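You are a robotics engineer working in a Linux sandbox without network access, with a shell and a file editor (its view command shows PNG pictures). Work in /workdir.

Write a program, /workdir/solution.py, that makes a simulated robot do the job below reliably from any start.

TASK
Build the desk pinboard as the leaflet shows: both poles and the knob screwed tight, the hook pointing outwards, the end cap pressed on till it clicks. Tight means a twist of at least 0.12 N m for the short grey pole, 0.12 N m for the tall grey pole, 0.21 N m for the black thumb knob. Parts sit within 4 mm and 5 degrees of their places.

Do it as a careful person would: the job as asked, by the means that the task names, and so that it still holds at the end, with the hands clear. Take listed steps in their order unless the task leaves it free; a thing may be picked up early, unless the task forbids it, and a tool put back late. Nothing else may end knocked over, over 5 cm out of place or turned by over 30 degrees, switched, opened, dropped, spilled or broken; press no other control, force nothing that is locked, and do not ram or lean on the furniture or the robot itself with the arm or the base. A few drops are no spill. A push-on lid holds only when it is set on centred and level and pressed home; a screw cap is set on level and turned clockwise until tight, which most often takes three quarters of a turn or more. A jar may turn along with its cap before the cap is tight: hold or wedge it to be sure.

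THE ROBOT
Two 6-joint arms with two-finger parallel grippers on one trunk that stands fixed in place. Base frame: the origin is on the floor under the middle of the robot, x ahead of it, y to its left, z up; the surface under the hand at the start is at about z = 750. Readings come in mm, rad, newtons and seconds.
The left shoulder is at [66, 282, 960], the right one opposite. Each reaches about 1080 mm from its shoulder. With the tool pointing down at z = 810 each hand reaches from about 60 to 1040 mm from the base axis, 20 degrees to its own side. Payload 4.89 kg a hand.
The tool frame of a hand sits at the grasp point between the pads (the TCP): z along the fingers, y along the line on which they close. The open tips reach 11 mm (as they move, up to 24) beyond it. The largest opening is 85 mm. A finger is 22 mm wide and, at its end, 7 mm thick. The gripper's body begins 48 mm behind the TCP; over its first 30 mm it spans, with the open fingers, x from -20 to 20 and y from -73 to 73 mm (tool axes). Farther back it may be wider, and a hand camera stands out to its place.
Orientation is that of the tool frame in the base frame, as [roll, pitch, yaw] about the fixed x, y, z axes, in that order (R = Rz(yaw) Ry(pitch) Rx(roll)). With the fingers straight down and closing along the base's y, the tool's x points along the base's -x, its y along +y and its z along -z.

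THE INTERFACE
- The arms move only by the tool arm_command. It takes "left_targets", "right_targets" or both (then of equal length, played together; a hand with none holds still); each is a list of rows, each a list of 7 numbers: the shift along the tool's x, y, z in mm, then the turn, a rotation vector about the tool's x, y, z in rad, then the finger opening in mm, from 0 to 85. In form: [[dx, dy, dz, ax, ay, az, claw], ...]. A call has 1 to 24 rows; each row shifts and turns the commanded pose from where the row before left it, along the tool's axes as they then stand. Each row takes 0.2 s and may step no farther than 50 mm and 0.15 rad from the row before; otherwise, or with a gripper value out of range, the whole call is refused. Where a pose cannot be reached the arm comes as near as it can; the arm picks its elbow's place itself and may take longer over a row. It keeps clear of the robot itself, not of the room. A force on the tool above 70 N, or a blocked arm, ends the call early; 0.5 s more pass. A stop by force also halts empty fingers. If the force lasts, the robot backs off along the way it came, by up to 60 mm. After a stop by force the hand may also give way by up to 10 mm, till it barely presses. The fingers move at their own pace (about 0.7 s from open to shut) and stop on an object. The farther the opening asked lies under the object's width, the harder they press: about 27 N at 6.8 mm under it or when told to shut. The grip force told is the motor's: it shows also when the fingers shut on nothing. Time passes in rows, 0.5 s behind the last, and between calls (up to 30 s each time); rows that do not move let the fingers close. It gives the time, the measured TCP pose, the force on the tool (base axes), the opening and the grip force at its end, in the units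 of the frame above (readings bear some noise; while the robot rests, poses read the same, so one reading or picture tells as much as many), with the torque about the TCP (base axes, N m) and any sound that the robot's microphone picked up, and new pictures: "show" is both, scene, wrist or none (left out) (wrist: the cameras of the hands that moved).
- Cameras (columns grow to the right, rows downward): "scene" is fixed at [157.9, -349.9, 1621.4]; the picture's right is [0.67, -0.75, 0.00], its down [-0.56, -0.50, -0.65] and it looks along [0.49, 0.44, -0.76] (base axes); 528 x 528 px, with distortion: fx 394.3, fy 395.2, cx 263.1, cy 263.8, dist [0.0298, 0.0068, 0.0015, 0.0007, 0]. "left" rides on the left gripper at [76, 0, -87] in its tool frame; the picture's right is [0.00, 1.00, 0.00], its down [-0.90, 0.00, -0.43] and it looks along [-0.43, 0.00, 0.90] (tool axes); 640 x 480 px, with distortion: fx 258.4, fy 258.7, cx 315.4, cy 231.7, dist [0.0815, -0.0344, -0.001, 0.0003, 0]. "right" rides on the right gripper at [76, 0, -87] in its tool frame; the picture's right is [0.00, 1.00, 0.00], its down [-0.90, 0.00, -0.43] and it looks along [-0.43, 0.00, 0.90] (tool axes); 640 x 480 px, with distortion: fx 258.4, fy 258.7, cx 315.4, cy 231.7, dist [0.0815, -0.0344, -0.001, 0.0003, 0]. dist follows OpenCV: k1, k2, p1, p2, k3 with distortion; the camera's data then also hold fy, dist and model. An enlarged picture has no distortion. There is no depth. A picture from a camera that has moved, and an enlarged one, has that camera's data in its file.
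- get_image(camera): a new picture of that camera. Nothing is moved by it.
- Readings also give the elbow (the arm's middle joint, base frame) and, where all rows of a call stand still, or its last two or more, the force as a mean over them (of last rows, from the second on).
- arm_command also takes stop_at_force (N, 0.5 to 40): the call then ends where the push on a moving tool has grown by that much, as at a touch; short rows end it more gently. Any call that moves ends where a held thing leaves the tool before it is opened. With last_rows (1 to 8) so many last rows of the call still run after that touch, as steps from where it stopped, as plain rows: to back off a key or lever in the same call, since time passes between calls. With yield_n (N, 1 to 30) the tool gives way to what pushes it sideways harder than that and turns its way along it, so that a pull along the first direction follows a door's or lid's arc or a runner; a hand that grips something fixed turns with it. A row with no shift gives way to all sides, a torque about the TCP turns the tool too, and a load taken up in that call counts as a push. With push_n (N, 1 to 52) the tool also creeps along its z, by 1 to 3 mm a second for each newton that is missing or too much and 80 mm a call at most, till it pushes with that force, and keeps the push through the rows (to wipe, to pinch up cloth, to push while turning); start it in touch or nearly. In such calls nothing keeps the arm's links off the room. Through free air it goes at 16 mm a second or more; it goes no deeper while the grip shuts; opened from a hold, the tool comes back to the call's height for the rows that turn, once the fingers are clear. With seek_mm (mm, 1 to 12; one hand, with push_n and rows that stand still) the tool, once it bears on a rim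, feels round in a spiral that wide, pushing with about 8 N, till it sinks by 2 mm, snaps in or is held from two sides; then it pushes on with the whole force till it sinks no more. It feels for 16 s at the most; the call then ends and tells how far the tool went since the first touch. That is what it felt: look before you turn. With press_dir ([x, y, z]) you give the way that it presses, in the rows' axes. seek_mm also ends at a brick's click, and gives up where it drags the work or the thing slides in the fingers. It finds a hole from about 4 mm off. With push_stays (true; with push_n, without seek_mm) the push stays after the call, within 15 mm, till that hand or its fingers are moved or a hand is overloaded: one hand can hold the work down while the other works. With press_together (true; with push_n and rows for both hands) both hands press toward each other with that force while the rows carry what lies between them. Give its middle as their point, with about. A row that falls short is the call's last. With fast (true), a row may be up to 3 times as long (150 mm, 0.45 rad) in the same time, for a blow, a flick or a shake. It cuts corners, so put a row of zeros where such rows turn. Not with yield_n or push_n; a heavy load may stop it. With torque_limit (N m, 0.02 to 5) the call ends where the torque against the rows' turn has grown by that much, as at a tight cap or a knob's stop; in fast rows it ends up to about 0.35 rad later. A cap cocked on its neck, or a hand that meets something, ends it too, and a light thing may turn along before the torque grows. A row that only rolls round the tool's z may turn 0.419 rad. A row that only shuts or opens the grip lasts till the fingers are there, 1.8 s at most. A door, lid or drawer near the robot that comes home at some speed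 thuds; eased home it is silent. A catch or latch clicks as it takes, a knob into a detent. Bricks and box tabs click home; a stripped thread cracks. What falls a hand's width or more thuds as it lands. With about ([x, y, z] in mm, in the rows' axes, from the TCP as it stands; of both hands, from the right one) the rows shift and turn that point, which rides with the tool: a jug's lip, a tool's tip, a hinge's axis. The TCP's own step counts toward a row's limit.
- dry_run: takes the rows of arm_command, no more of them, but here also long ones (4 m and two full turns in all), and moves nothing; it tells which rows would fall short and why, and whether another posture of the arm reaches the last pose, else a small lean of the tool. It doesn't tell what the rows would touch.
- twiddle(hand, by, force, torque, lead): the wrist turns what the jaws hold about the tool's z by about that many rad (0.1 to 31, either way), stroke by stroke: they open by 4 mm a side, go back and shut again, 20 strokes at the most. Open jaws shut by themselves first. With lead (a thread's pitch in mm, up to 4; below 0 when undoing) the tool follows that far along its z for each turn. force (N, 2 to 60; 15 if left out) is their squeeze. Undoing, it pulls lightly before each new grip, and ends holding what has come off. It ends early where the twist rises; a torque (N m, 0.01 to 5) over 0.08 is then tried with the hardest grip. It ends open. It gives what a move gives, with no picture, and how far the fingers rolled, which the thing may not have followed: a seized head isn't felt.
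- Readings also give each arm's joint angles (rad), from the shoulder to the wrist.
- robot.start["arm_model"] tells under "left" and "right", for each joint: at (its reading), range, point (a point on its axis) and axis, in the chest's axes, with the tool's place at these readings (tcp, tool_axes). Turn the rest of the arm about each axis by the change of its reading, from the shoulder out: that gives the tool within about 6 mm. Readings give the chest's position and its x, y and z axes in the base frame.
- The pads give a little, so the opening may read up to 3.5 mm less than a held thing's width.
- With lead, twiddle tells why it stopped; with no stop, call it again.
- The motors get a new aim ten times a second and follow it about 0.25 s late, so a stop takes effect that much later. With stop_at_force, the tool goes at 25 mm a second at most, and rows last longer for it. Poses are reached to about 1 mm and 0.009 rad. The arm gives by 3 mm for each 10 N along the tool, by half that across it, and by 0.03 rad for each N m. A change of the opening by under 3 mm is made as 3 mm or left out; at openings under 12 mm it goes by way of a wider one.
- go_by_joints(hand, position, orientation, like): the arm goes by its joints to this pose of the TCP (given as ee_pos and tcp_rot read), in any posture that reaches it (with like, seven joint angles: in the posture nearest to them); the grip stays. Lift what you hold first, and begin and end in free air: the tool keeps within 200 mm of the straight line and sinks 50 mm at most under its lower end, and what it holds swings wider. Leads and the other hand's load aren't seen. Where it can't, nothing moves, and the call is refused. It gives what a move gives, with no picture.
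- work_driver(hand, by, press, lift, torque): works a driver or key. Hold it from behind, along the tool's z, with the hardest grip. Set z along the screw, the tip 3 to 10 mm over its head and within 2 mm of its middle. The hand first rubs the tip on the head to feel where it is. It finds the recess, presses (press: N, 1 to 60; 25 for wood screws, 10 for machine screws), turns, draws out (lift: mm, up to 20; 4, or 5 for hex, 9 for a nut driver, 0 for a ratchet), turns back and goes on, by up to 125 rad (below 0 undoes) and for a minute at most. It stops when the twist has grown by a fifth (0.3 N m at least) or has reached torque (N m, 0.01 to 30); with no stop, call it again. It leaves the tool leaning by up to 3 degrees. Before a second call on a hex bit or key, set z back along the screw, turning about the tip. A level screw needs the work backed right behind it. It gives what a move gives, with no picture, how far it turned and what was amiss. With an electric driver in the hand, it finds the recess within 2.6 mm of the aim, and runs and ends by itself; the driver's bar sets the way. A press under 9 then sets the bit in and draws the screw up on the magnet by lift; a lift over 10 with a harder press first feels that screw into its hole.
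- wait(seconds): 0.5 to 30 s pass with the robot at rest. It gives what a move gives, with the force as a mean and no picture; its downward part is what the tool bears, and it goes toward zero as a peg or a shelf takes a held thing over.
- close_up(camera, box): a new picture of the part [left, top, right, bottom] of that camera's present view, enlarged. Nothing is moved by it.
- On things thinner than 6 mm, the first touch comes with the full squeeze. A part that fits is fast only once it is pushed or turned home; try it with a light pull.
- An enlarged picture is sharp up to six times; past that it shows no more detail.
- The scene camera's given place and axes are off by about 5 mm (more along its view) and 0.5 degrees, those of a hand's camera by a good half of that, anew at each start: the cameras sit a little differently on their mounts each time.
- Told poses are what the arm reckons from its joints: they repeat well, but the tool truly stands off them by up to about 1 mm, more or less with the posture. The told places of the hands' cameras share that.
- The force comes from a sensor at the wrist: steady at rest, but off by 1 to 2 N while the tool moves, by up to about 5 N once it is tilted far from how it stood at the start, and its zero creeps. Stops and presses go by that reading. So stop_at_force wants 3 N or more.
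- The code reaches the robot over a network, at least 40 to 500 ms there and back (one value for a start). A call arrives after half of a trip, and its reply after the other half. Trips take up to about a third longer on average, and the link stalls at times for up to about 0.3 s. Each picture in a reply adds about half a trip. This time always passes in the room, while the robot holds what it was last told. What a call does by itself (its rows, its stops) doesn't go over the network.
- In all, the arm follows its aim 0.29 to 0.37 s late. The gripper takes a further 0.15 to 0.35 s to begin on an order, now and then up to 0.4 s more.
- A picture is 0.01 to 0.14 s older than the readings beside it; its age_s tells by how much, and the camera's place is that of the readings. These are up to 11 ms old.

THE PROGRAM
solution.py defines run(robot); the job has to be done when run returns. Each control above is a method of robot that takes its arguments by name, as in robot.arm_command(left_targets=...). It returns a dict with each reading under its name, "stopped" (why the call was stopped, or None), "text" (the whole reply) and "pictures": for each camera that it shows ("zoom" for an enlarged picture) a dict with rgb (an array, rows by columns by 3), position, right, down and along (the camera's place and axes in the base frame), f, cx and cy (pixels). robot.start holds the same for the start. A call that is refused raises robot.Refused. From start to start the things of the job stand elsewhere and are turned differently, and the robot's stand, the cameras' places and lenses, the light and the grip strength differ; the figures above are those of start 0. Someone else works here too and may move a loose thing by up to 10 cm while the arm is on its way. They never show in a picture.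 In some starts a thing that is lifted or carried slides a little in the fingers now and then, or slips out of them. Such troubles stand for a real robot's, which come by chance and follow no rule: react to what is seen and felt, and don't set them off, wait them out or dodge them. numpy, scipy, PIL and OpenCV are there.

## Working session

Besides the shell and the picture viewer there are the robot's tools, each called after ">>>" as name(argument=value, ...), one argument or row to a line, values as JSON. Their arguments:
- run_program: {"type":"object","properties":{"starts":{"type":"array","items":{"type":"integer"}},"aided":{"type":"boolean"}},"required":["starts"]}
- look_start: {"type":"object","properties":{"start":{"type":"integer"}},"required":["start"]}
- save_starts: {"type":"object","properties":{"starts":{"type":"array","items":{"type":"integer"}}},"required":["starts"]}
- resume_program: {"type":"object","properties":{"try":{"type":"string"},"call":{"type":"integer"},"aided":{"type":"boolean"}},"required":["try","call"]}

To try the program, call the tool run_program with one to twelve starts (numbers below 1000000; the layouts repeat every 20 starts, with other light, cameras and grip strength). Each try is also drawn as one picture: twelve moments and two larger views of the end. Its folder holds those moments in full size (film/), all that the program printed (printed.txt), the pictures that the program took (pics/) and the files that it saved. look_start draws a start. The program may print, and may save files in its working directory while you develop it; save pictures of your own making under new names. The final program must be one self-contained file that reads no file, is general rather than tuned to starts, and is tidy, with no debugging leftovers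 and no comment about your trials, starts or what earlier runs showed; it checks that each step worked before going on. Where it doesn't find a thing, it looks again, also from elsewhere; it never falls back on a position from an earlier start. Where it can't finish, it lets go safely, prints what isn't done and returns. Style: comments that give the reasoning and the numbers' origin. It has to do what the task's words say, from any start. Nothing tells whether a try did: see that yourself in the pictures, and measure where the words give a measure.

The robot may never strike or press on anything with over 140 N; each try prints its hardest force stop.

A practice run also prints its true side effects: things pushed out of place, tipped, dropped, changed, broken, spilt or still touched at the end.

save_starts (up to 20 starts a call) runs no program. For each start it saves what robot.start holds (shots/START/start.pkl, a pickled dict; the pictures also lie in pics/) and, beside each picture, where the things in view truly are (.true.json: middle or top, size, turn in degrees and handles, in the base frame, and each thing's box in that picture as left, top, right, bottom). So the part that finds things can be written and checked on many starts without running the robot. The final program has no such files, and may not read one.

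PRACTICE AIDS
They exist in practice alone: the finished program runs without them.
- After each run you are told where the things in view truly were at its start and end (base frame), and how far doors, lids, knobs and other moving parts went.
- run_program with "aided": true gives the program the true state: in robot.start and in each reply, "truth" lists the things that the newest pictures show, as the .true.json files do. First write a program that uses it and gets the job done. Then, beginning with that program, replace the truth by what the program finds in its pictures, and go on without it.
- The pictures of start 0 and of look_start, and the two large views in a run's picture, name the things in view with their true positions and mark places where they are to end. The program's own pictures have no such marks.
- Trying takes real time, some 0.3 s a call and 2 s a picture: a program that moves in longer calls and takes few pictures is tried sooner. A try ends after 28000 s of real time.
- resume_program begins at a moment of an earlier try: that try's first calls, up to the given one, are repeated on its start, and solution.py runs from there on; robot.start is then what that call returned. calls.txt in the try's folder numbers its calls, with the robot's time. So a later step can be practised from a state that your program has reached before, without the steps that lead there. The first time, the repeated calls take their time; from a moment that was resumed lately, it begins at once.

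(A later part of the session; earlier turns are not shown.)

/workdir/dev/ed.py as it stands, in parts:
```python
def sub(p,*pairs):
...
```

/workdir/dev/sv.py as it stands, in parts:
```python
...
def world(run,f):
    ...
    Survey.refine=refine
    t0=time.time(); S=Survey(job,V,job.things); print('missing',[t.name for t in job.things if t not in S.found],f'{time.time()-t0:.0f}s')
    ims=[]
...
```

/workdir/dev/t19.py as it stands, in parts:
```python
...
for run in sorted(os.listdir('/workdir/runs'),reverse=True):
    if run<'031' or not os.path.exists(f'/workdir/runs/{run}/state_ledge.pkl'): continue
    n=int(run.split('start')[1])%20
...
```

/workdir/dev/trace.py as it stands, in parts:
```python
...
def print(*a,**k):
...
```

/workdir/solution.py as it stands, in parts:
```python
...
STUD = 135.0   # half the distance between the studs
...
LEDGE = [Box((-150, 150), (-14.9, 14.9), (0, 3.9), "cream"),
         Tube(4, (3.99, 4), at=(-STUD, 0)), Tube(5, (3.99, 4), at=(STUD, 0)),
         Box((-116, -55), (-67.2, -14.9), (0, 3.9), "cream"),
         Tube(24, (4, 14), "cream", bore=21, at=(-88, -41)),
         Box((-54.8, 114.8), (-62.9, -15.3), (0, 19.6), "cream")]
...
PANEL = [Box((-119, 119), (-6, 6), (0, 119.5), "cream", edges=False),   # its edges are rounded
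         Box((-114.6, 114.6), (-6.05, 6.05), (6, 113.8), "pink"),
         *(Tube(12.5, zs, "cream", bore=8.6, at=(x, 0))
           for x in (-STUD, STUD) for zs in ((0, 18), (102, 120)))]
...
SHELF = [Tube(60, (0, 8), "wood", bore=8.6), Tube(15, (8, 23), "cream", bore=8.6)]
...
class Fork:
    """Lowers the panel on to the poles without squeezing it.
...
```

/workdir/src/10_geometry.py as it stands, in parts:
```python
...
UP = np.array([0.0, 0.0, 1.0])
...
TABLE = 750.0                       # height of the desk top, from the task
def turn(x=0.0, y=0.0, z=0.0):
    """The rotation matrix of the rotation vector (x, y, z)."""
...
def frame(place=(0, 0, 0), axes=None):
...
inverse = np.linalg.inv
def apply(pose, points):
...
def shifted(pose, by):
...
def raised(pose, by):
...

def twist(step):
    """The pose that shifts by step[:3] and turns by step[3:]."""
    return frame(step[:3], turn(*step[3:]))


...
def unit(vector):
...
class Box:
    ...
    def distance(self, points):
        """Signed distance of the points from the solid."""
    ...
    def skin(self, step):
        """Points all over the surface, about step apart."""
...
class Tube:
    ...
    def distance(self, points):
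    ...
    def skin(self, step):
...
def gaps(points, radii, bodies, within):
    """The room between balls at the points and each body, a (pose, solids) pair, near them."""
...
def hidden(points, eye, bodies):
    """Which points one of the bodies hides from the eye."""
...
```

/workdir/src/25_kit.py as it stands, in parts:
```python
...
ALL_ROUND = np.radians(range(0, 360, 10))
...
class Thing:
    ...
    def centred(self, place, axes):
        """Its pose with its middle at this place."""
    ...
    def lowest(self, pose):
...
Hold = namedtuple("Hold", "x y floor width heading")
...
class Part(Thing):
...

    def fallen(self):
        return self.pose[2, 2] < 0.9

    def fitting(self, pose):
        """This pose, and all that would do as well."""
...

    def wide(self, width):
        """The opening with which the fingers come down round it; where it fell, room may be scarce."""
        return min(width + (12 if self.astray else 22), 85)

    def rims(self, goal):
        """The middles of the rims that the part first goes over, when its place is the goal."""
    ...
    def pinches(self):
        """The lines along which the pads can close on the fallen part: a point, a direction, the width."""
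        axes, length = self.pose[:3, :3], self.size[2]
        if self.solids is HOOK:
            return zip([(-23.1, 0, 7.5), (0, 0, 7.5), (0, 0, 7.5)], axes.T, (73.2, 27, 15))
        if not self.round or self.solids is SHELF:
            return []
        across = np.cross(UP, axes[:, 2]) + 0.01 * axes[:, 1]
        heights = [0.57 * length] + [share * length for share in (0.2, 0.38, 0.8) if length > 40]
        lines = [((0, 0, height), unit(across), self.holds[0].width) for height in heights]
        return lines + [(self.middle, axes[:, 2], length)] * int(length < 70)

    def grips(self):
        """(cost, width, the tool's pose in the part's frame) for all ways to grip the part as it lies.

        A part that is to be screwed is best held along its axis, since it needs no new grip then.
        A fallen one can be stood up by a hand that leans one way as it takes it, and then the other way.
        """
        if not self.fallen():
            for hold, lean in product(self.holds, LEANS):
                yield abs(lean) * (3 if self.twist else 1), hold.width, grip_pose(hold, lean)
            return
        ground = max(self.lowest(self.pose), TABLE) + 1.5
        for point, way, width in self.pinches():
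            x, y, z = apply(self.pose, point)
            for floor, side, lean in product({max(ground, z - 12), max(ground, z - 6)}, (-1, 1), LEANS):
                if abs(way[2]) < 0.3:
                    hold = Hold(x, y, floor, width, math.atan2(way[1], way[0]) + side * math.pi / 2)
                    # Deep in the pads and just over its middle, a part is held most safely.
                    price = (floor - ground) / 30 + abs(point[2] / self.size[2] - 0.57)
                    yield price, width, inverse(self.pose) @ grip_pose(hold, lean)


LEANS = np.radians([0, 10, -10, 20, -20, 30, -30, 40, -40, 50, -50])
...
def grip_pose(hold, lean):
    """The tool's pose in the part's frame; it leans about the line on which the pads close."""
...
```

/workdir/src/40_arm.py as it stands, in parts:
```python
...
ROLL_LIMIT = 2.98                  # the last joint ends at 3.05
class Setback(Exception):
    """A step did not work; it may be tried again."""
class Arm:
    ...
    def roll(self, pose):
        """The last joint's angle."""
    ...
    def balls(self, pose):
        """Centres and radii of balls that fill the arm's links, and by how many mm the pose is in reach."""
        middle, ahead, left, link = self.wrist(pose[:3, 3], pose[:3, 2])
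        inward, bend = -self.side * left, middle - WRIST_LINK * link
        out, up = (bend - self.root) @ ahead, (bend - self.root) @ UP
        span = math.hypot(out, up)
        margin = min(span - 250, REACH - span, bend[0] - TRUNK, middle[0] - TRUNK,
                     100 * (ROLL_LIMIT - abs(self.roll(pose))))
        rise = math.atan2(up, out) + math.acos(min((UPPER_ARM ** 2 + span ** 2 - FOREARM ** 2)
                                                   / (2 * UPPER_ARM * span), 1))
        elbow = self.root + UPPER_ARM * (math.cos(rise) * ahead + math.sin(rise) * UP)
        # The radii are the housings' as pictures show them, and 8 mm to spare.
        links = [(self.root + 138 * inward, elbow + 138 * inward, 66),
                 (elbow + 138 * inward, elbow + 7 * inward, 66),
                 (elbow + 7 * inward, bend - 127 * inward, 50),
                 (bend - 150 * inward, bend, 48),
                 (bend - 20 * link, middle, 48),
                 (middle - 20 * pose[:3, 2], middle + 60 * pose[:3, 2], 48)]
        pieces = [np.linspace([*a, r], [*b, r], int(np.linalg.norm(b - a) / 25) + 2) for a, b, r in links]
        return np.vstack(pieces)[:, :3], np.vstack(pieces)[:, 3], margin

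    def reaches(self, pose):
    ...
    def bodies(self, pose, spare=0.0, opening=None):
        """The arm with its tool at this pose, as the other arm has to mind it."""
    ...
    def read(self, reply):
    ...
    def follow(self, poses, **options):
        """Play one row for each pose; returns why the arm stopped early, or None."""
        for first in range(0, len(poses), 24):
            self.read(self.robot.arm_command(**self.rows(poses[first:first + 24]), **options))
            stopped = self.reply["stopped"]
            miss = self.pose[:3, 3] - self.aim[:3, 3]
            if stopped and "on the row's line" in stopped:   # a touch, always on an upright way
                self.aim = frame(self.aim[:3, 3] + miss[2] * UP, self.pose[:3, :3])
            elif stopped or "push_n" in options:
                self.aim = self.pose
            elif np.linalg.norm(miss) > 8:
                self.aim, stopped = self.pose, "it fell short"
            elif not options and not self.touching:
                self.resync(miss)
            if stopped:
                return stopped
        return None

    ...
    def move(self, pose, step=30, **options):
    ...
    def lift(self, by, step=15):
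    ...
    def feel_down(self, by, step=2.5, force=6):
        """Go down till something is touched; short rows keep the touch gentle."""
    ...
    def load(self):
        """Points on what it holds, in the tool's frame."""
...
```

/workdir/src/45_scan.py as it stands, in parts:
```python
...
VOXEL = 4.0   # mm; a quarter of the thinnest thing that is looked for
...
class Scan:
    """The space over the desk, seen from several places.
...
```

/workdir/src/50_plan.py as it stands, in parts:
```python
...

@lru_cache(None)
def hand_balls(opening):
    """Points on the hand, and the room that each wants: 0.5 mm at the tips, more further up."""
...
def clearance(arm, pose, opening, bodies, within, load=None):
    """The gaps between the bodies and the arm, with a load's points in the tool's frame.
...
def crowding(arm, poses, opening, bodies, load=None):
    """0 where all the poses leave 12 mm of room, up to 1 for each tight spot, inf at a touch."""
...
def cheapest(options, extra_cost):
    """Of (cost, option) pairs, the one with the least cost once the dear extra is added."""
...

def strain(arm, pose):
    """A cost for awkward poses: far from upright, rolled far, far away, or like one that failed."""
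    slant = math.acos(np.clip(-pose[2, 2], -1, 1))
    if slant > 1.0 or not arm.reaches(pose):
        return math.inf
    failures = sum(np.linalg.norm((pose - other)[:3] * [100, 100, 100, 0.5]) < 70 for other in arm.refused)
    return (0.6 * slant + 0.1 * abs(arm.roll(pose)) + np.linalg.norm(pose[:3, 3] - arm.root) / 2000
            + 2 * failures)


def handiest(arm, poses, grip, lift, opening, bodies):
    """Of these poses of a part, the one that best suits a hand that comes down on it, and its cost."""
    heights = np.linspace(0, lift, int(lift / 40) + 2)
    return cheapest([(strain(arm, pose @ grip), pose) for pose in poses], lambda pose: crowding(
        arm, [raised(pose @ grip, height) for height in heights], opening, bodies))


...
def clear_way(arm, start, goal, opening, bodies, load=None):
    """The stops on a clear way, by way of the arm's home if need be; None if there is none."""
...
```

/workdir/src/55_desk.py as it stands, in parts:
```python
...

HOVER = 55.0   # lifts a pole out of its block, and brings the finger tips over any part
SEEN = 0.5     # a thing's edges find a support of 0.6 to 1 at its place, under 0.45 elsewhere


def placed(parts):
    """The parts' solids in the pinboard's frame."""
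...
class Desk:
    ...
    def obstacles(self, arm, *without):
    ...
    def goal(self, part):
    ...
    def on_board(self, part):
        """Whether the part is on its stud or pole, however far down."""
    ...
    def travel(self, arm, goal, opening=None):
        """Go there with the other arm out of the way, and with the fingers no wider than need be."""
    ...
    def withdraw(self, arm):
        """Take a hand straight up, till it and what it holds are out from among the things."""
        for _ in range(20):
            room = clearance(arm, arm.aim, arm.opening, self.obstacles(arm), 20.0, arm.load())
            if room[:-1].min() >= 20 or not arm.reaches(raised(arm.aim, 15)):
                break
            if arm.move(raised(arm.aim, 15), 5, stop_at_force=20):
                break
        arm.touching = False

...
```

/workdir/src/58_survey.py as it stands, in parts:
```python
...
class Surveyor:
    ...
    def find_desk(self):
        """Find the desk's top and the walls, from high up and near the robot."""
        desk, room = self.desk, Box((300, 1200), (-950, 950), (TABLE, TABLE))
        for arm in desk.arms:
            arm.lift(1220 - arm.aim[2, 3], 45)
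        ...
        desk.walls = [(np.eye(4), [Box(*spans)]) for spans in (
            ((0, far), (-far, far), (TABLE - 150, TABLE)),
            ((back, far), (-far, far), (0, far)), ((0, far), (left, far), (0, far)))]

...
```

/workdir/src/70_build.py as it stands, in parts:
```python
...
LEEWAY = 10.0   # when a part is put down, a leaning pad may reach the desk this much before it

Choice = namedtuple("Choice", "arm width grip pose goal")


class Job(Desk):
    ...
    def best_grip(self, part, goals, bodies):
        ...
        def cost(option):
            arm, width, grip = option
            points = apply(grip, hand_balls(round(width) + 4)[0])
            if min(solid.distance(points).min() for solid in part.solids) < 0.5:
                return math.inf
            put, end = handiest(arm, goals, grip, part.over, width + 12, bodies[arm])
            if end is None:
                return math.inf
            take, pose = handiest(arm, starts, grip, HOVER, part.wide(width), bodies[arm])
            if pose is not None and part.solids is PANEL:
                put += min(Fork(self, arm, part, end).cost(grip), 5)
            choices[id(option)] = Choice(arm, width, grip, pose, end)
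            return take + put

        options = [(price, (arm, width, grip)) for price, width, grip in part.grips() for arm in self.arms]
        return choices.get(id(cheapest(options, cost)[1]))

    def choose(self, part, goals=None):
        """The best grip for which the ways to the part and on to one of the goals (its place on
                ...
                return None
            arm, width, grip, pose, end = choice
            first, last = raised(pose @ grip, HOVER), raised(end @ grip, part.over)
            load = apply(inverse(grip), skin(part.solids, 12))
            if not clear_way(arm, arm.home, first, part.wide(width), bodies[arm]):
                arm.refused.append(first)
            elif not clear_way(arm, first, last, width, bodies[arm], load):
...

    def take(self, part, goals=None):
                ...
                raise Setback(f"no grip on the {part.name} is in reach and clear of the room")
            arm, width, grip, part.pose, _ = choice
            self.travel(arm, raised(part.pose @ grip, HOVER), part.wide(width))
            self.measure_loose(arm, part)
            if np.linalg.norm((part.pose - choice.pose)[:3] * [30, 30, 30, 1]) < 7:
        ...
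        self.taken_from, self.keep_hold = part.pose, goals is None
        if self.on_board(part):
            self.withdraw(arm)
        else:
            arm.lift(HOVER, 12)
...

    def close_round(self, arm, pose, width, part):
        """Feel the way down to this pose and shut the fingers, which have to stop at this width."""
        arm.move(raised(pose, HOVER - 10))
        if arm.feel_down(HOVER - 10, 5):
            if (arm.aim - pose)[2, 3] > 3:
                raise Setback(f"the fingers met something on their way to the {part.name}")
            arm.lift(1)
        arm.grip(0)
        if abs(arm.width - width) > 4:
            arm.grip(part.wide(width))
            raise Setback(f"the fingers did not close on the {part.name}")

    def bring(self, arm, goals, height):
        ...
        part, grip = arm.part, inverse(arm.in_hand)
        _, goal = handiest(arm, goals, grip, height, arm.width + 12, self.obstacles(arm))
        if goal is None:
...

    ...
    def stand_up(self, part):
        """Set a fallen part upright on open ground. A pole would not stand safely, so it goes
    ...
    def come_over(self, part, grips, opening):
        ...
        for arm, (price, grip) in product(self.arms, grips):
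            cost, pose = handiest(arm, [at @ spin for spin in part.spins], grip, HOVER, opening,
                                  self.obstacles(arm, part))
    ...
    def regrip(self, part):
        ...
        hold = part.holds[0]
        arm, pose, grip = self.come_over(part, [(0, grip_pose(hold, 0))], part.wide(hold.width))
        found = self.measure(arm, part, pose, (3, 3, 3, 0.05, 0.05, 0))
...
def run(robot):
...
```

View /workdir/pics/a.png

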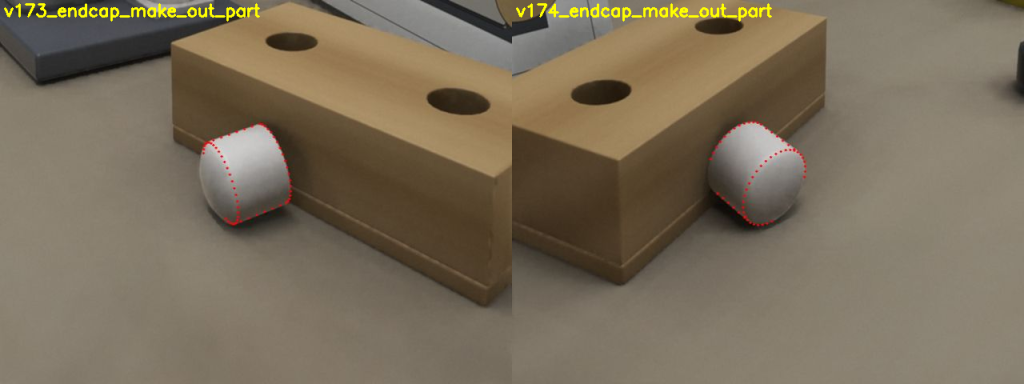

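```bash
cd /workdir && cp -r src /tmp/src_038 && PYTHONPATH=dev python - <<'EOF'
from ed import sub
sub('src/10_geometry.py','''def twist(step):''','''def backed(tool, by):
    """A tool's pose this far out of its grip: straight up if the pads close level, else in their plane."""
    slope = tool[2, 1]
    return shifted(tool, by * unit(UP - slope * tool[:3, 1] - abs(slope) * tool[:3, 2]))


def twist(step):''')
sub('src/25_kit.py','''    def fallen(self):
        return self.pose[2, 2] < 0.9
''','''    def fallen(self):
        """A large part that leans on something by up to 60 degrees can still be held as usual."""
        return self.pose[2, 2] < (0.5 if self.solids in (LEDGE, PANEL, SHELF) else 0.9)
''','''    def wide(self, width):
        """The opening with which the fingers come down round it; where it fell, room may be scarce."""
        return min(width + (12 if self.astray else 22), 85)

''','','''        if not self.round or self.solids is SHELF:
            return []
        across = np.cross(UP, axes[:, 2]) + 0.01 * axes[:, 1]
        heights = [0.57 * length] + [share * length for share in (0.2, 0.38, 0.8) if length > 40]
        lines = [((0, 0, height), unit(across), self.holds[0].width) for height in heights]
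        return lines + [(self.middle, axes[:, 2], length)] * int(length < 70)
''','''        if self.solids is PANEL:   # it is too broad for the jaws, but one of its rings is not
            return [((STUD, 0, 111), axes[:, 2], 18)]
        if self.solids in (LEDGE, SHELF):
            return []
        across, body = unit(np.cross(UP, axes[:, 2]) + 0.01 * axes[:, 1]), self.solids[0]
        # Where the part lies against something, 8 mm of the pads' width will do.
        heights = [0.57 * length, body.low[2] - 3, body.high[2] + 3]
        heights += [share * length for share in (0.2, 0.38, 0.8) if length > 40]
        lines = [((0, 0, height), across, self.holds[0].width) for height in heights]
        return lines + [(self.middle + aside * across @ axes, axes[:, 2], length)
                        for aside in (0, -8, 8) if length < 70]
''','''            x, y, z = apply(self.pose, point)
            for floor, side, lean in product({max(ground, z - 12), max(ground, z - 6)}, (-1, 1), LEANS):
                if abs(way[2]) < 0.3:
                    hold = Hold(x, y, floor, width, math.atan2(way[1], way[0]) + side * math.pi / 2)
                    # Deep in the pads and just over its middle, a part is held most safely.
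                    price = (floor - ground) / 30 + abs(point[2] / self.size[2] - 0.57)
                    yield price, width, inverse(self.pose) @ grip_pose(hold, lean)
''','''            if abs(way[2]) < 0.75:
                level = unit(np.cross(way, UP))
                line = frame(apply(self.pose, point), np.array([level, way, np.cross(level, way)]).T)
                depths = {min(depth, line[2, 3] - ground) for depth in (12, 6)}
                # Deep in the pads and just over its middle, a part is held most safely.
                price = np.linalg.norm(point - self.middle * [1, 1, 1.14]) / self.size.max() + abs(way[2])
                for depth, side, lean in product(depths, (0, math.pi), LEANS):
                    grip = grip_pose(Hold(0, 0, -depth, width, side), lean)
                    yield price + (12 - depth) / 30, width, inverse(self.pose) @ line @ grip
''')
sub('src/40_arm.py','''                     100 * (ROLL_LIMIT - abs(self.roll(pose))))
''','''                     100 * (ROLL_LIMIT - abs(self.roll(pose))),
                     100 * (0.9 - abs(pose[:3, 2] @ left)))   # pointing aside, the wrist would be singular
''','''        for first in range(0, len(poses), 24):
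            self.read(''','''        way = unit((poses[-1] - self.aim)[:3, 3] + 1e-6 * UP)
        for first in range(0, len(poses), 24):
            self.read(''','''            if stopped and "on the row's line" in stopped:   # a touch, always on an upright way
                self.aim = frame(self.aim[:3, 3] + miss[2] * UP, self.pose[:3, :3])
''','''            if stopped and "on the row's line" in stopped:   # a touch, always on a straight way
                self.aim = frame(self.aim[:3, 3] + (miss @ way) * way, self.pose[:3, :3])
''')
sub('src/50_plan.py','''    if slant > 1.0 or not arm.reaches(pose):
        return math.inf
''','''    if slant > 1.65 or not arm.reaches(pose):
        return math.inf
''','''    return (0.6 * slant + 0.1 * abs(arm.roll(pose)) + np.linalg.norm(pose[:3, 3] - arm.root) / 2000
            + 2 * failures)
''','''    return (0.6 * slant + 3 * (slant > 1) + 0.1 * abs(arm.roll(pose))
            + np.linalg.norm(pose[:3, 3] - arm.root) / 2000 + 2 * failures)
''','''    heights = np.linspace(0, lift, int(lift / 40) + 2)
    return cheapest([(strain(arm, pose @ grip), pose) for pose in poses], lambda pose: crowding(
        arm, [raised(pose @ grip, height) for height in heights], opening, bodies))
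''','''    def crowded(pose):
        tool = pose @ grip
        way = [raised(tool, height) for height in np.linspace(0, lift, int(lift / 40) + 2)]
        way += [backed(tool, by) for by in (HOVER / 2, HOVER) if abs(tool[2, 1]) > 0.1]
        return crowding(arm, way, opening, bodies)

    return cheapest([(strain(arm, pose @ grip), pose) for pose in poses], crowded)
''','''@lru_cache(None)
def hand_balls''','''HOVER = 55.0   # lifts a pole out of its block, and brings the finger tips over any part


@lru_cache(None)
def hand_balls''')
sub('src/55_desk.py','''HOVER = 55.0   # lifts a pole out of its block, and brings the finger tips over any part
SEEN = 0.5     # a''','''SEEN = 0.5   # a''','''        """Take a hand straight up, till it and what it holds are out from among the things."""
        for _ in range(20):
            room = clearance(arm, arm.aim, arm.opening, self.obstacles(arm), 20.0, arm.load())
            if room[:-1].min() >= 20 or not arm.reaches(raised(arm.aim, 15)):
                break
            if arm.move(raised(arm.aim, 15), 5, stop_at_force=20):
                break
''','''        """Take a hand up, till it and what it holds are out from among the things."""
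        for step in range(20):
            room = clearance(arm, arm.aim, arm.opening, self.obstacles(arm), 20.0, arm.load())
            higher = (raised if arm.part or step > 3 else backed)(arm.aim, 15)
            if room[:-1].min() >= 20 or not arm.reaches(higher) or arm.move(higher, 5, stop_at_force=20):
                break
''')
sub('src/58_survey.py','''            ((0, far), (-far, far), (TABLE - 150, TABLE)),''','''            ((desk.top.low[0] - 30, far), (-far, far), (0, TABLE)),''')
sub('src/70_build.py','''Choice = namedtuple("Choice", "arm width grip pose goal")
''','''# The fingers come down on a part with 11 mm to spare on each side; at a price, with less.
SPARE = ((0, 22), (1, 9))

Choice = namedtuple("Choice", "arm width opening grip pose goal")
''','''            arm, width, grip = option
            points''','''            arm, width, opening, grip = option
            points''','''            put, end = handiest(arm, goals, grip, part.over, width + 12, bodies[arm])
            if end is None:
                return math.inf
            take, pose = handiest(arm, starts, grip, HOVER, part.wide(width), bodies[arm])
            if pose is not None and part.solids is PANEL:
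                put += min(Fork(self, arm, part, end).cost(grip), 5)
            choices[id(option)] = Choice(arm, width, grip, pose, end)
            return take + put

        options = [(price, (arm, width, grip)) for price, width, grip in part.grips() for arm in self.arms]
''','''            take, pose = handiest(arm, starts, grip, HOVER, opening, bodies[arm])
            if pose is None:
                return math.inf
            put, end = handiest(arm, goals, grip, part.over, width + 12, bodies[arm])
            if end is not None and part.solids is PANEL and not part.fallen():
                put += min(Fork(self, arm, part, end).cost(grip), 5)
            choices[id(option)] = Choice(*option, pose, end)
            return take + put

        options = [(price + extra, (arm, width, min(width + spare, 85), grip))
                   for (price, width, grip), arm, (extra, spare) in product(part.grips(), self.arms, SPARE)]
''','''            arm, width, grip, pose, end = choice
''','''            arm, width, opening, grip, pose, end = choice
''','''            if not clear_way(arm, arm.home, first, part.wide(width), bodies[arm]):
''','''            if not clear_way(arm, arm.home, backed(pose @ grip, HOVER), opening, bodies[arm]):
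''','''            arm, width, grip, part.pose, _ = choice
            self.travel(arm, raised(part.pose @ grip, HOVER), part.wide(width))
''','''            arm, width, opening, grip, part.pose, _ = choice
            self.travel(arm, backed(part.pose @ grip, HOVER), opening)
''','''        if self.on_board(part):
            self.withdraw(arm)
        else:''','''        if part.astray or self.on_board(part):   # it may catch on something
            self.withdraw(arm)
        else:''','''        arm.move(raised(pose, HOVER - 10))
        if arm.feel_down(HOVER - 10, 5):
            if (arm.aim - pose)[2, 3] > 3:
                raise Setback(f"the fingers met something on their way to the {part.name}")
            arm.lift(1)
        arm.grip(0)
        if abs(arm.width - width) > 4:
            arm.grip(part.wide(width))
''','''        opening = arm.opening
        arm.move(backed(pose, HOVER - 10))
        if arm.move(pose, 5, stop_at_force=6):
            if np.linalg.norm((arm.aim - pose)[:3, 3]) > 3:
                raise Setback(f"the fingers met something on their way to the {part.name}")
            arm.move(backed(arm.aim, 1))
        arm.grip(0)
        if not (0.7 * width if part.solids is PANEL else width - 4) < arm.width < width + 4:   # felt gives
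            arm.grip(opening)
''','''[(0, grip_pose(hold, 0))], part.wide(hold.width))''','''[(0, grip_pose(hold, 0))], hold.width + 22)''')
EOF
./build.sh; python dev/undef.py solution.py; grep -n "wide(" src/*.py; cat dev/sc.py | head -30; cat dev/lib.py | head -30
```

```text
unused {'run'}
unused methods []
long lines []
from sv import *
FULL={'cup':'teal pen cup','knob':'black thumb knob','shelf':'small maple shelf','end cap':'cream end cap','hook':'headset hook','spacer':'purple spacer','tall pole':'tall grey pole','short pole':'short grey pole','panel':'pink felt panel','ledge':'pen ledge'}
def scat(n):
    run=f'033_start{n}'; job,_=world(run,'scatter.pkl'); D=pickle.load(open(f'/workdir/runs/{run}/scatter.pkl','rb'))
    return job,[[unview(v) for v in f] for f in D['flights']],{k:[unview(v) for v in V] for k,V in D['close'].items()},{k:D['truth'].get(v) for k,v in FULL.items()}
if __name__=='__main__':
    ims=[]
    for a in sys.argv[1:]:
        n,name=a.split(':'); job,F,C,T=scat(int(n))
        for v in C.get(name,[]):
            im=v.rgb[::-1,::-1].copy(); cv2.putText(im,a,(5,30),0,1,(255,255,0),2); ims.append(im)
    mont(ims,6,sc=.4,flip=False)
import glob,pickle,sys
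for f in sorted(glob.glob('/workdir/src/*.py')): exec(compile(open(f).read(),f,'exec'))
from show import mont
np.set_printoptions(precision=2,suppress=True,linewidth=170)
def draw(view,solids,pose,im=None,col=(255,0,0),up=1):
    im=cv2.resize(view.rgb,None,fx=up,fy=up,interpolation=cv2.INTER_CUBIC) if im is None else im
    e=Edges(view,solids,pose)
    for u,v in (e.pixels+.5)*up-.5: cv2.circle(im,(int(round(u*16)),int(round(v*16))),12,col,-1,cv2.LINE_AA,4)
    return im
def tpose(t,off=(0,0),z=750):
    R=turn(z=math.radians(t['yaw'])); return frame(np.array([*t['centre'][:2],z])+R@[*off,0],R)
```

```bash
cd /workdir && cat > dev/mc.py <<'EOF'
# mc.py SEED COUNT [part names] : random fallen poses, is there a way on?
from sv import *
import os,types
def tilt(P): return math.degrees(math.acos(np.clip(P[2,2],-1,1)))
def d(c): return f"{c.arm.hand[0]} w{c.width:.0f}/{c.opening:.0f} take{180-tilt(c.pose@c.grip):.0f} put{180-tilt(c.goal@c.grip):.0f} ->{c.goal[:2,3].round()} t{tilt(c.goal):.0f}"
RUNS=sorted(r.split('/')[-1] for r in glob.glob('/workdir/runs/03[678]*') if os.path.exists(r+'/state_cup.pkl'))
def bare_scan(run):
    f=f'/tmp/bare_{run}.pkl'
    if not os.path.exists(f):
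        s=sorted(glob.glob(f'/workdir/runs/{run}/survey*.pkl'))[1]
        job,V=world(run,os.path.basename(s)); S=Scan(V,job.top,job.hues); pickle.dump((S.low,S.size,S.bare),open(f,'wb'))
    S=object.__new__(Scan); S.low,S.size,S.bare=pickle.load(open(f,'rb')); return S
def setup(run,name):
    first,_=world(run,'state_ledge.pkl'); job,_=world(run,f'state_{name.replace(" ","")}.pkl'); S=bare_scan(run)
    cells=np.indices(S.bare.shape).reshape(2,-1).T; places=np.c_[S.low[:2]+VOXEL*cells,np.full(len(cells),TABLE)]
    gone=[first.parts[k].body for k,p in enumerate(job.parts) if p in job.built or p.name==name]
    under=hidden(places,1e6*UP,gone).reshape(S.bare.shape)
    S.bare=np.maximum(S.bare,cv2.dilate(np.uint8(under),np.ones((7,7)))*(job.top.distance(places)<1).reshape(S.bare.shape))
    job.surveyor.scan=S
    for a in job.arms: a.aim=a.pose=a.home; a.opening=a.width=85.
    return job,next(p for p in job.parts if p.name==name)
def free(job,p,P):
    pts=apply(P,skin(p.solids,4)); m=apply(P,p.middle)
    return job.top.low[0]+5<m[0] and gaps(pts,np.zeros(len(pts)),job.bodies(p)+job.walls[1:],5.).min()>0.2
def sample(job,p,rng):
    while True:
        a,b=apply(p.pose,p.middle),apply(job.goal(p),p.middle)
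        at=a+(b-a)*rng.uniform()**2+rng.normal(0,50,3)
        tips={'end cap':[turn(y=1.7),turn(y=math.pi)],'knob':[turn(y=.9),turn(y=math.pi),turn(y=1.57)],'hook':[turn(x=1.57),turn(x=-1.57)],'panel':[turn(x=math.pi/2)]}.get(p.name,[turn(y=math.pi/2)])
        P=p.centred(at,turn(z=rng.uniform(0,6.28))@tips[rng.integers(len(tips))]); P=raised(P,TABLE-p.lowest(P))
        if not free(job,p,P): continue
        way=turn(z=rng.uniform(0,6.28))[:,0]
        for k in range(int(rng.exponential(30)) if p.name!='panel' else 0):
            if not free(job,p,shifted(P,2*way)): return P,'touch'
            P=shifted(P,2*way)
        return P,'free'
def trial(job,p):
    out=[]
    def take(part,goals):
        c=job.choose(part,goals); out.append(d(c)); return c
    def put_down(c,goals): p.pose=raised(c.goal,-LEEWAY)
    job.take,job.put_down=take,put_down; job.surveyor.examine=lambda *a:True
    try:
        job.stand_up(p); c=job.choose(p); out.append('FINAL '+(d(c) if c else 'NONE'))
    except Setback as e: out.append('FAIL')
    return ' | '.join(out)
if __name__=='__main__':
    seed,count=map(int,sys.argv[1:3]); names=sys.argv[3].split(',') if len(sys.argv)>3 else ['short pole','tall pole','spacer','hook','end cap','knob','cup']
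    for k in range(seed,seed+count):
        rng=np.random.default_rng(k); run=RUNS[rng.integers(len(RUNS))]; name=names[k%len(names)]
        job,p=setup(run,name); p.pose,how=sample(job,p,rng); p.astray=True; t0=time.time()
        pts=apply(p.pose,skin(p.solids,4)); near=sorted((round(float(gaps(pts,np.zeros(len(pts)),[t.body],99.).min())),t.name) for t in job.things if t is not p and t.pose is not None)[:2]
        m=apply(p.pose,p.middle); head=f'{k} {run[4:]} {name} t{tilt(p.pose):.0f} {how} {near} walls{(job.top.high[:2]-m[:2]).round()}'
        print(head,'::',trial(job,p),f'{time.time()-t0:.0f}s',flush=True)
EOF
cd dev; export OMP_NUM_THREADS=1 OPENBLAS_NUM_THREADS=1; (timeout 570 python mc.py 0 28 > /tmp/mc0.txt 2>&1 &) ; timeout 570 python mc.py 28 28 > /tmp/mc1.txt 2>&1; sleep 5; cat /tmp/mc0.txt /tmp/mc1.txt | cut -c1-250
```

```text
0 start122 short pole t90 touch [(0, 'pole block'), (21, 'leaflet')] walls[240. 826.] :: FINAL r w16/38 take10 put80 ->[592. 178.] t0 55s
1 start96 tall pole t90 touch [(1, 'base'), (12, 'ledge')] walls[395. 708.] :: FINAL r w16/38 take40 put50 ->[786.  22.] t0 66s
28 start99 short pole t90 touch [(0, 'base'), (14, 'leaflet')] walls[194. 665.] :: FINAL l w16/38 take0 put90 ->[621. 282.] t0 60s
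29 start125 tall pole t90 touch [(0, 'pole block'), (24, 'end cap')] walls[320. 906.] :: FINAL r w16/38 take40 put50 ->[672. -61.] t0 58s
30 start74 spacer t90 free [(68, 'knob'), (99, 'base')] walls[466. 817.] :: r w24/46 take50 put40 ->[ 528. -286.] t0 | FINAL r w24/46 take0 put0 ->[ 662. -123.] t0 198s
31 start98 hook t90 free [(33, 'panel rest'), (85, 'shelf')] walls[205. 223.] :: l w73/85 take0 put0 ->[767. 449.] t90 | l w73/85 take50 put40 ->[760. 403.] t0 | FINAL l w73/85 take0 put0 ->[769. 245.] t0 39s
```

```bash
cd /workdir && PYTHONPATH=dev python - <<'EOF'
from ed import sub
sub('src/50_plan.py','''def strain(arm, pose):
    """A cost for awkward poses: far from upright, rolled far, far away, or like one that failed."""
''','''def strain(arm, pose, most_slant=1.0):
    """A cost for awkward poses: far from upright, rolled far, far away, or like one that failed."""
''','if slant > 1.65 or','if slant > most_slant or','''    return (0.6 * slant + 3 * (slant > 1) + 0.1 * abs(arm.roll(pose))
            + np.linalg.norm(pose[:3, 3] - arm.root) / 2000 + 2 * failures)
''','''    return (0.6 * slant + 0.1 * abs(arm.roll(pose)) + np.linalg.norm(pose[:3, 3] - arm.root) / 2000
            + 2 * failures)
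''','''def handiest(arm, poses, grip, lift, opening, bodies):
    """Of these poses of a part, the one that best suits a hand that comes down on it, and its cost."""
''','''def handiest(arm, part, poses, grip, lift, opening, bodies):
    """Of these poses of a part, the one that best suits a hand that comes down on it, and its cost."""
    most_slant = 1.65 if part.solids is PANEL else 1.0   # only a level hand can stand the panel up

''','strain(arm, pose @ grip), pose)','strain(arm, pose @ grip, most_slant), pose)')
sub('src/70_build.py','''            take, pose = handiest(arm, starts, grip, HOVER, opening, bodies[arm])
            if pose is None:
                return math.inf
            put, end = handiest(arm, goals, grip, part.over, width + 12, bodies[arm])
            if end is not None and part.solids is PANEL and not part.fallen():
''','''            put, end = handiest(arm, part, goals, grip, part.over, width + 12, bodies[arm])
            if end is None:
                return math.inf
            take, pose = handiest(arm, part, starts, grip, HOVER, opening, bodies[arm])
            if pose is not None and part.solids is PANEL and not part.fallen():
''','handiest(arm, goals, grip, height,','handiest(arm, part, goals, grip, height,','handiest(arm, [at @ spin','handiest(arm, part, [at @ spin','SPARE = ((0, 22), (1, 9))','SPARE = ((0, 22), (3, 9))')
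EOF
./build.sh; python dev/undef.py solution.py
cd dev; export OMP_NUM_THREADS=1 OPENBLAS_NUM_THREADS=1; (timeout 570 python mc.py 0 28 > /tmp/mc0.txt 2>&1 &) ; timeout 570 python mc.py 28 28 > /tmp/mc1.txt 2>&1; sleep 5; cat /tmp/mc0.txt /tmp/mc1.txt | cut -c1-250
```

```text
unused {'run'}
unused methods []
long lines []
0 start122 short pole t90 touch [(0, 'pole block'), (21, 'leaflet')] walls[240. 826.] :: r w16/38 take0 put0 ->[ 507. -305.] t90 | FINAL l w16/38 take40 put50 ->[592. 178.] t0 39s
1 start96 tall pole t90 touch [(1, 'base'), (12, 'ledge')] walls[395. 708.] :: FINAL r w16/38 take40 put50 ->[786.  22.] t0 5s
28 start99 short pole t90 touch [(0, 'base'), (14, 'leaflet')] walls[194. 665.] :: l w16/38 take10 put10 ->[531.  23.] t90 | FINAL l w16/38 take40 put50 ->[621. 282.] t0 45s
29 start125 tall pole t90 touch [(0, 'pole block'), (24, 'end cap')] walls[320. 906.] :: FINAL r w16/38 take40 put50 ->[672. -61.] t0 6s
30 start74 spacer t90 free [(68, 'knob'), (99, 'base')] walls[466. 817.] :: r w24/46 take50 put40 ->[ 528. -286.] t0 | FINAL r w24/46 take0 put0 ->[ 662. -123.] t0 17s
31 start98 hook t90 free [(33, 'panel rest'), (85, 'shelf')] walls[205. 223.] :: l w73/85 take0 put0 ->[767. 449.] t90 | l w73/85 take50 put40 ->[760. 403.] t0 | FINAL l w73/85 take0 put0 ->[769. 245.] t0 22s
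32 start123 end cap t97 free [(25, 'base'), (34, 'ledge')] walls[307. 743.] :: r w24/46 take0 put7 ->[ 591. -168.] t90 | r w24/46 take50 put40 ->[ 584. -170.] t0 | FINAL r w24/46 take0 put0 ->[690. 110.] t0 72s
33 start123 knob t180 free [(48, 'leaflet'), (50, 'pole block')] walls[152. 919.] :: r w31/53 take50 put40 ->[ 586. -334.] t90 | r w31/53 take40 put50 ->[ 576. -334.] t0 | FINAL r w31/53 take0 put0 ->[ 736. -156.] t0 19s
34 start73 cup t90 free [(50, 'base'), (57, 'panel rest')] walls[231. 322.] :: l w40/62 take42 put50 ->[696. 338.] t0 | FINAL l w40/62 take10 put10 ->[679. 157.] t0 16s
35 start74 short pole t90 touch [(2, 'end cap'), (12, 'pole block')] walls[337. 929.] :: FINAL r w16/38 take40 put50 ->[684. 147.] t0 8s
36 start111 tall pole t90 touch [(0, 'knob'), (2, 'base')] walls[343. 783.] :: FINAL r w16/38 take40 put50 ->[670. 105.] t0 8s
37 start75 spacer t90 free [(53, 'knob'), (74, 'pole block')] walls[369. 806.] :: r w24/46 take40 put50 ->[ 624. -122.] t0 | FINAL r w24/46 take0 put0 ->[763. -27.] t0 21s
38 start77 hook t90 free [(33, 'leaflet'), (99, 'base')] walls[ 40. 396.] :: FAIL 249s
39 start125 end cap t180 free [(34, 'knob'), (41, 'pole block')] walls[302. 762.] :: r w24/46 take50 put40 ->[ 578. -254.] t90 | r w24/46 take40 put50 ->[ 568. -254.] t0 | FINAL l w24/46 take0 put0 ->[673. 210.] t0 30s
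```

```bash
cd /workdir; cd dev; export OMP_NUM_THREADS=1 OPENBLAS_NUM_THREADS=1; cat > t22.py <<'EOF'
from mc import *
import cProfile,pstats
k=int(sys.argv[1]); names=['short pole','tall pole','spacer','hook','end cap','knob','cup']
rng=np.random.default_rng(k); run=RUNS[rng.integers(len(RUNS))]; name=names[k%len(names)]
job,p=setup(run,name); p.pose,how=sample(job,p,rng); p.astray=True
pts=apply(p.pose,skin(p.solids,4)); near=sorted((round(float(gaps(pts,np.zeros(len(pts)),[t.body],99.).min())),t.name) for t in job.things if t is not p and t.pose is not None)[:2]
print(run,name,how,near,job.top.high[:2]-apply(p.pose,p.middle)[:2],len(list(p.grips())),flush=True)
here=[frame((*p.pose[:2,3],TABLE+LEEWAY),turn(z=y)) for y in ALL_ROUND[::2]]
pr=cProfile.Profile(); pr.enable(); c=job.choose(p,here); pr.disable(); print(c and d(c))
pstats.Stats(pr).sort_stats('cumtime').print_stats(22)
EOF
timeout 500 python t22.py 2 | cut -c1-150 | grep -v '^$' | head -40
```

```text
038_start122 spacer touch [(0, 'leaflet'), (99, 'base')] [ 64.85 918.64] 396
None
         5994629 function calls (5993037 primitive calls) in 8.073 seconds
   Ordered by: cumulative time
   List reduced from 155 to 22 due to restriction <22>
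   ncalls  tottime  percall  cumtime  percall filename:lineno(function)
        1    0.000    0.000    8.073    8.073 /workdir/src/70_build.py:51(choose)
        1    0.001    0.001    8.072    8.072 /workdir/src/70_build.py:29(best_grip)
   1585/1    0.006    0.000    8.053    8.053 /workdir/src/50_plan.py:41(cheapest)
     1584    0.004    0.000    8.050    0.005 /workdir/src/70_build.py:33(cost)
     1584    0.044    0.000    7.918    0.005 /workdir/src/50_plan.py:63(handiest)
     1644    0.015    0.000    6.188    0.004 /workdir/src/50_plan.py:67(crowded)
     1644    0.003    0.000    6.104    0.004 /workdir/src/50_plan.py:30(crowding)
     1644    0.014    0.000    6.097    0.004 /workdir/src/50_plan.py:17(clearance)
     1644    0.147    0.000    5.304    0.003 /workdir/src/10_geometry.py:210(gaps)
    43315    0.741    0.000    3.455    0.000 /workdir/src/10_geometry.py:83(distance)
   250432    2.724    0.000    2.724    0.000 {method 'reduce' of 'numpy.ufunc' objects}
     5102    0.276    0.000    2.028    0.000 /workdir/src/40_arm.py:59(balls)
    43326    0.019    0.000    1.758    0.000 {method 'max' of 'numpy.ndarray' objects}
    28512    0.042    0.000    1.676    0.000 /workdir/src/50_plan.py:53(strain)
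     3456    0.007    0.000    1.341    0.000 /workdir/src/40_arm.py:81(reaches)
    11848    0.083    0.000    1.144    0.000 /workdir/src/40_arm.py:39(wrist)
     6746    0.029    0.000    0.663    0.000 /workdir/src/40_arm.py:49(roll)
    34524    0.130    0.000    0.656    0.000 /workdir/src/10_geometry.py:196(hull)
    29626    0.012    0.000    0.612    0.000 {built-in method builtins.min}
```

```bash
cd /workdir && ls && wc -l src/*.py && ls dev && cat build.sh
```

```text
build.sh
dev
pics
runs
shots
solution.py
src
start0
tab.py
   232 src/10_geometry.py
    78 src/20_parts.py
   185 src/25_kit.py
   250 src/30_fit.py
   209 src/40_arm.py
   217 src/45_scan.py
   137 src/50_plan.py
   185 src/55_desk.py
   208 src/58_survey.py
    82 src/62_witness.py
   121 src/65_fork.py
   481 src/70_build.py
  2385 total
_state.py
aid.py
aidlib.py
base.py
col.py
col2.py
d1.py
d2.py
dims.py
drop.py
e1.py
e10.py
e2.py
e3.py
e4.py
e5.py
e6.py
e7.py
e8.py
e9.py
ed.py
exp.py
kn.py
kn2.py
ld.py
lg.sh
lib.py
m.py
mc.py
mem.py
mkres.py
mont.py
prof.py
rect.py
res.py
s1.py
sc.py
sc10.py
sc11.py
sc12.py
sc2.py
sc3.py
sc4.py
sc5.py
sc6.py
sc7.py
sc8.py
sc9.py
scatter.py
sd.py
show.py
src_032
sum.sh
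sv.py
t1.py
t10.py
t11.py
t12.py
t13.py
t14.py
t15.py
t16.py
t17.py
t18.py
t19.py
t2.py
t20.py
t21.py
t22.py
t3.py
t4.py
t5.py
t6.py
t7.py
t8.py
t9.py
trace.py
undef.py
#!/bin/sh
# usage: build.sh [extra files]; concatenates the sources (and extras) into solution.py
cd /workdir; cat src/*.py "$@" > solution.py; python3 -c "import ast;ast.parse(open('solution.py').read())"
```

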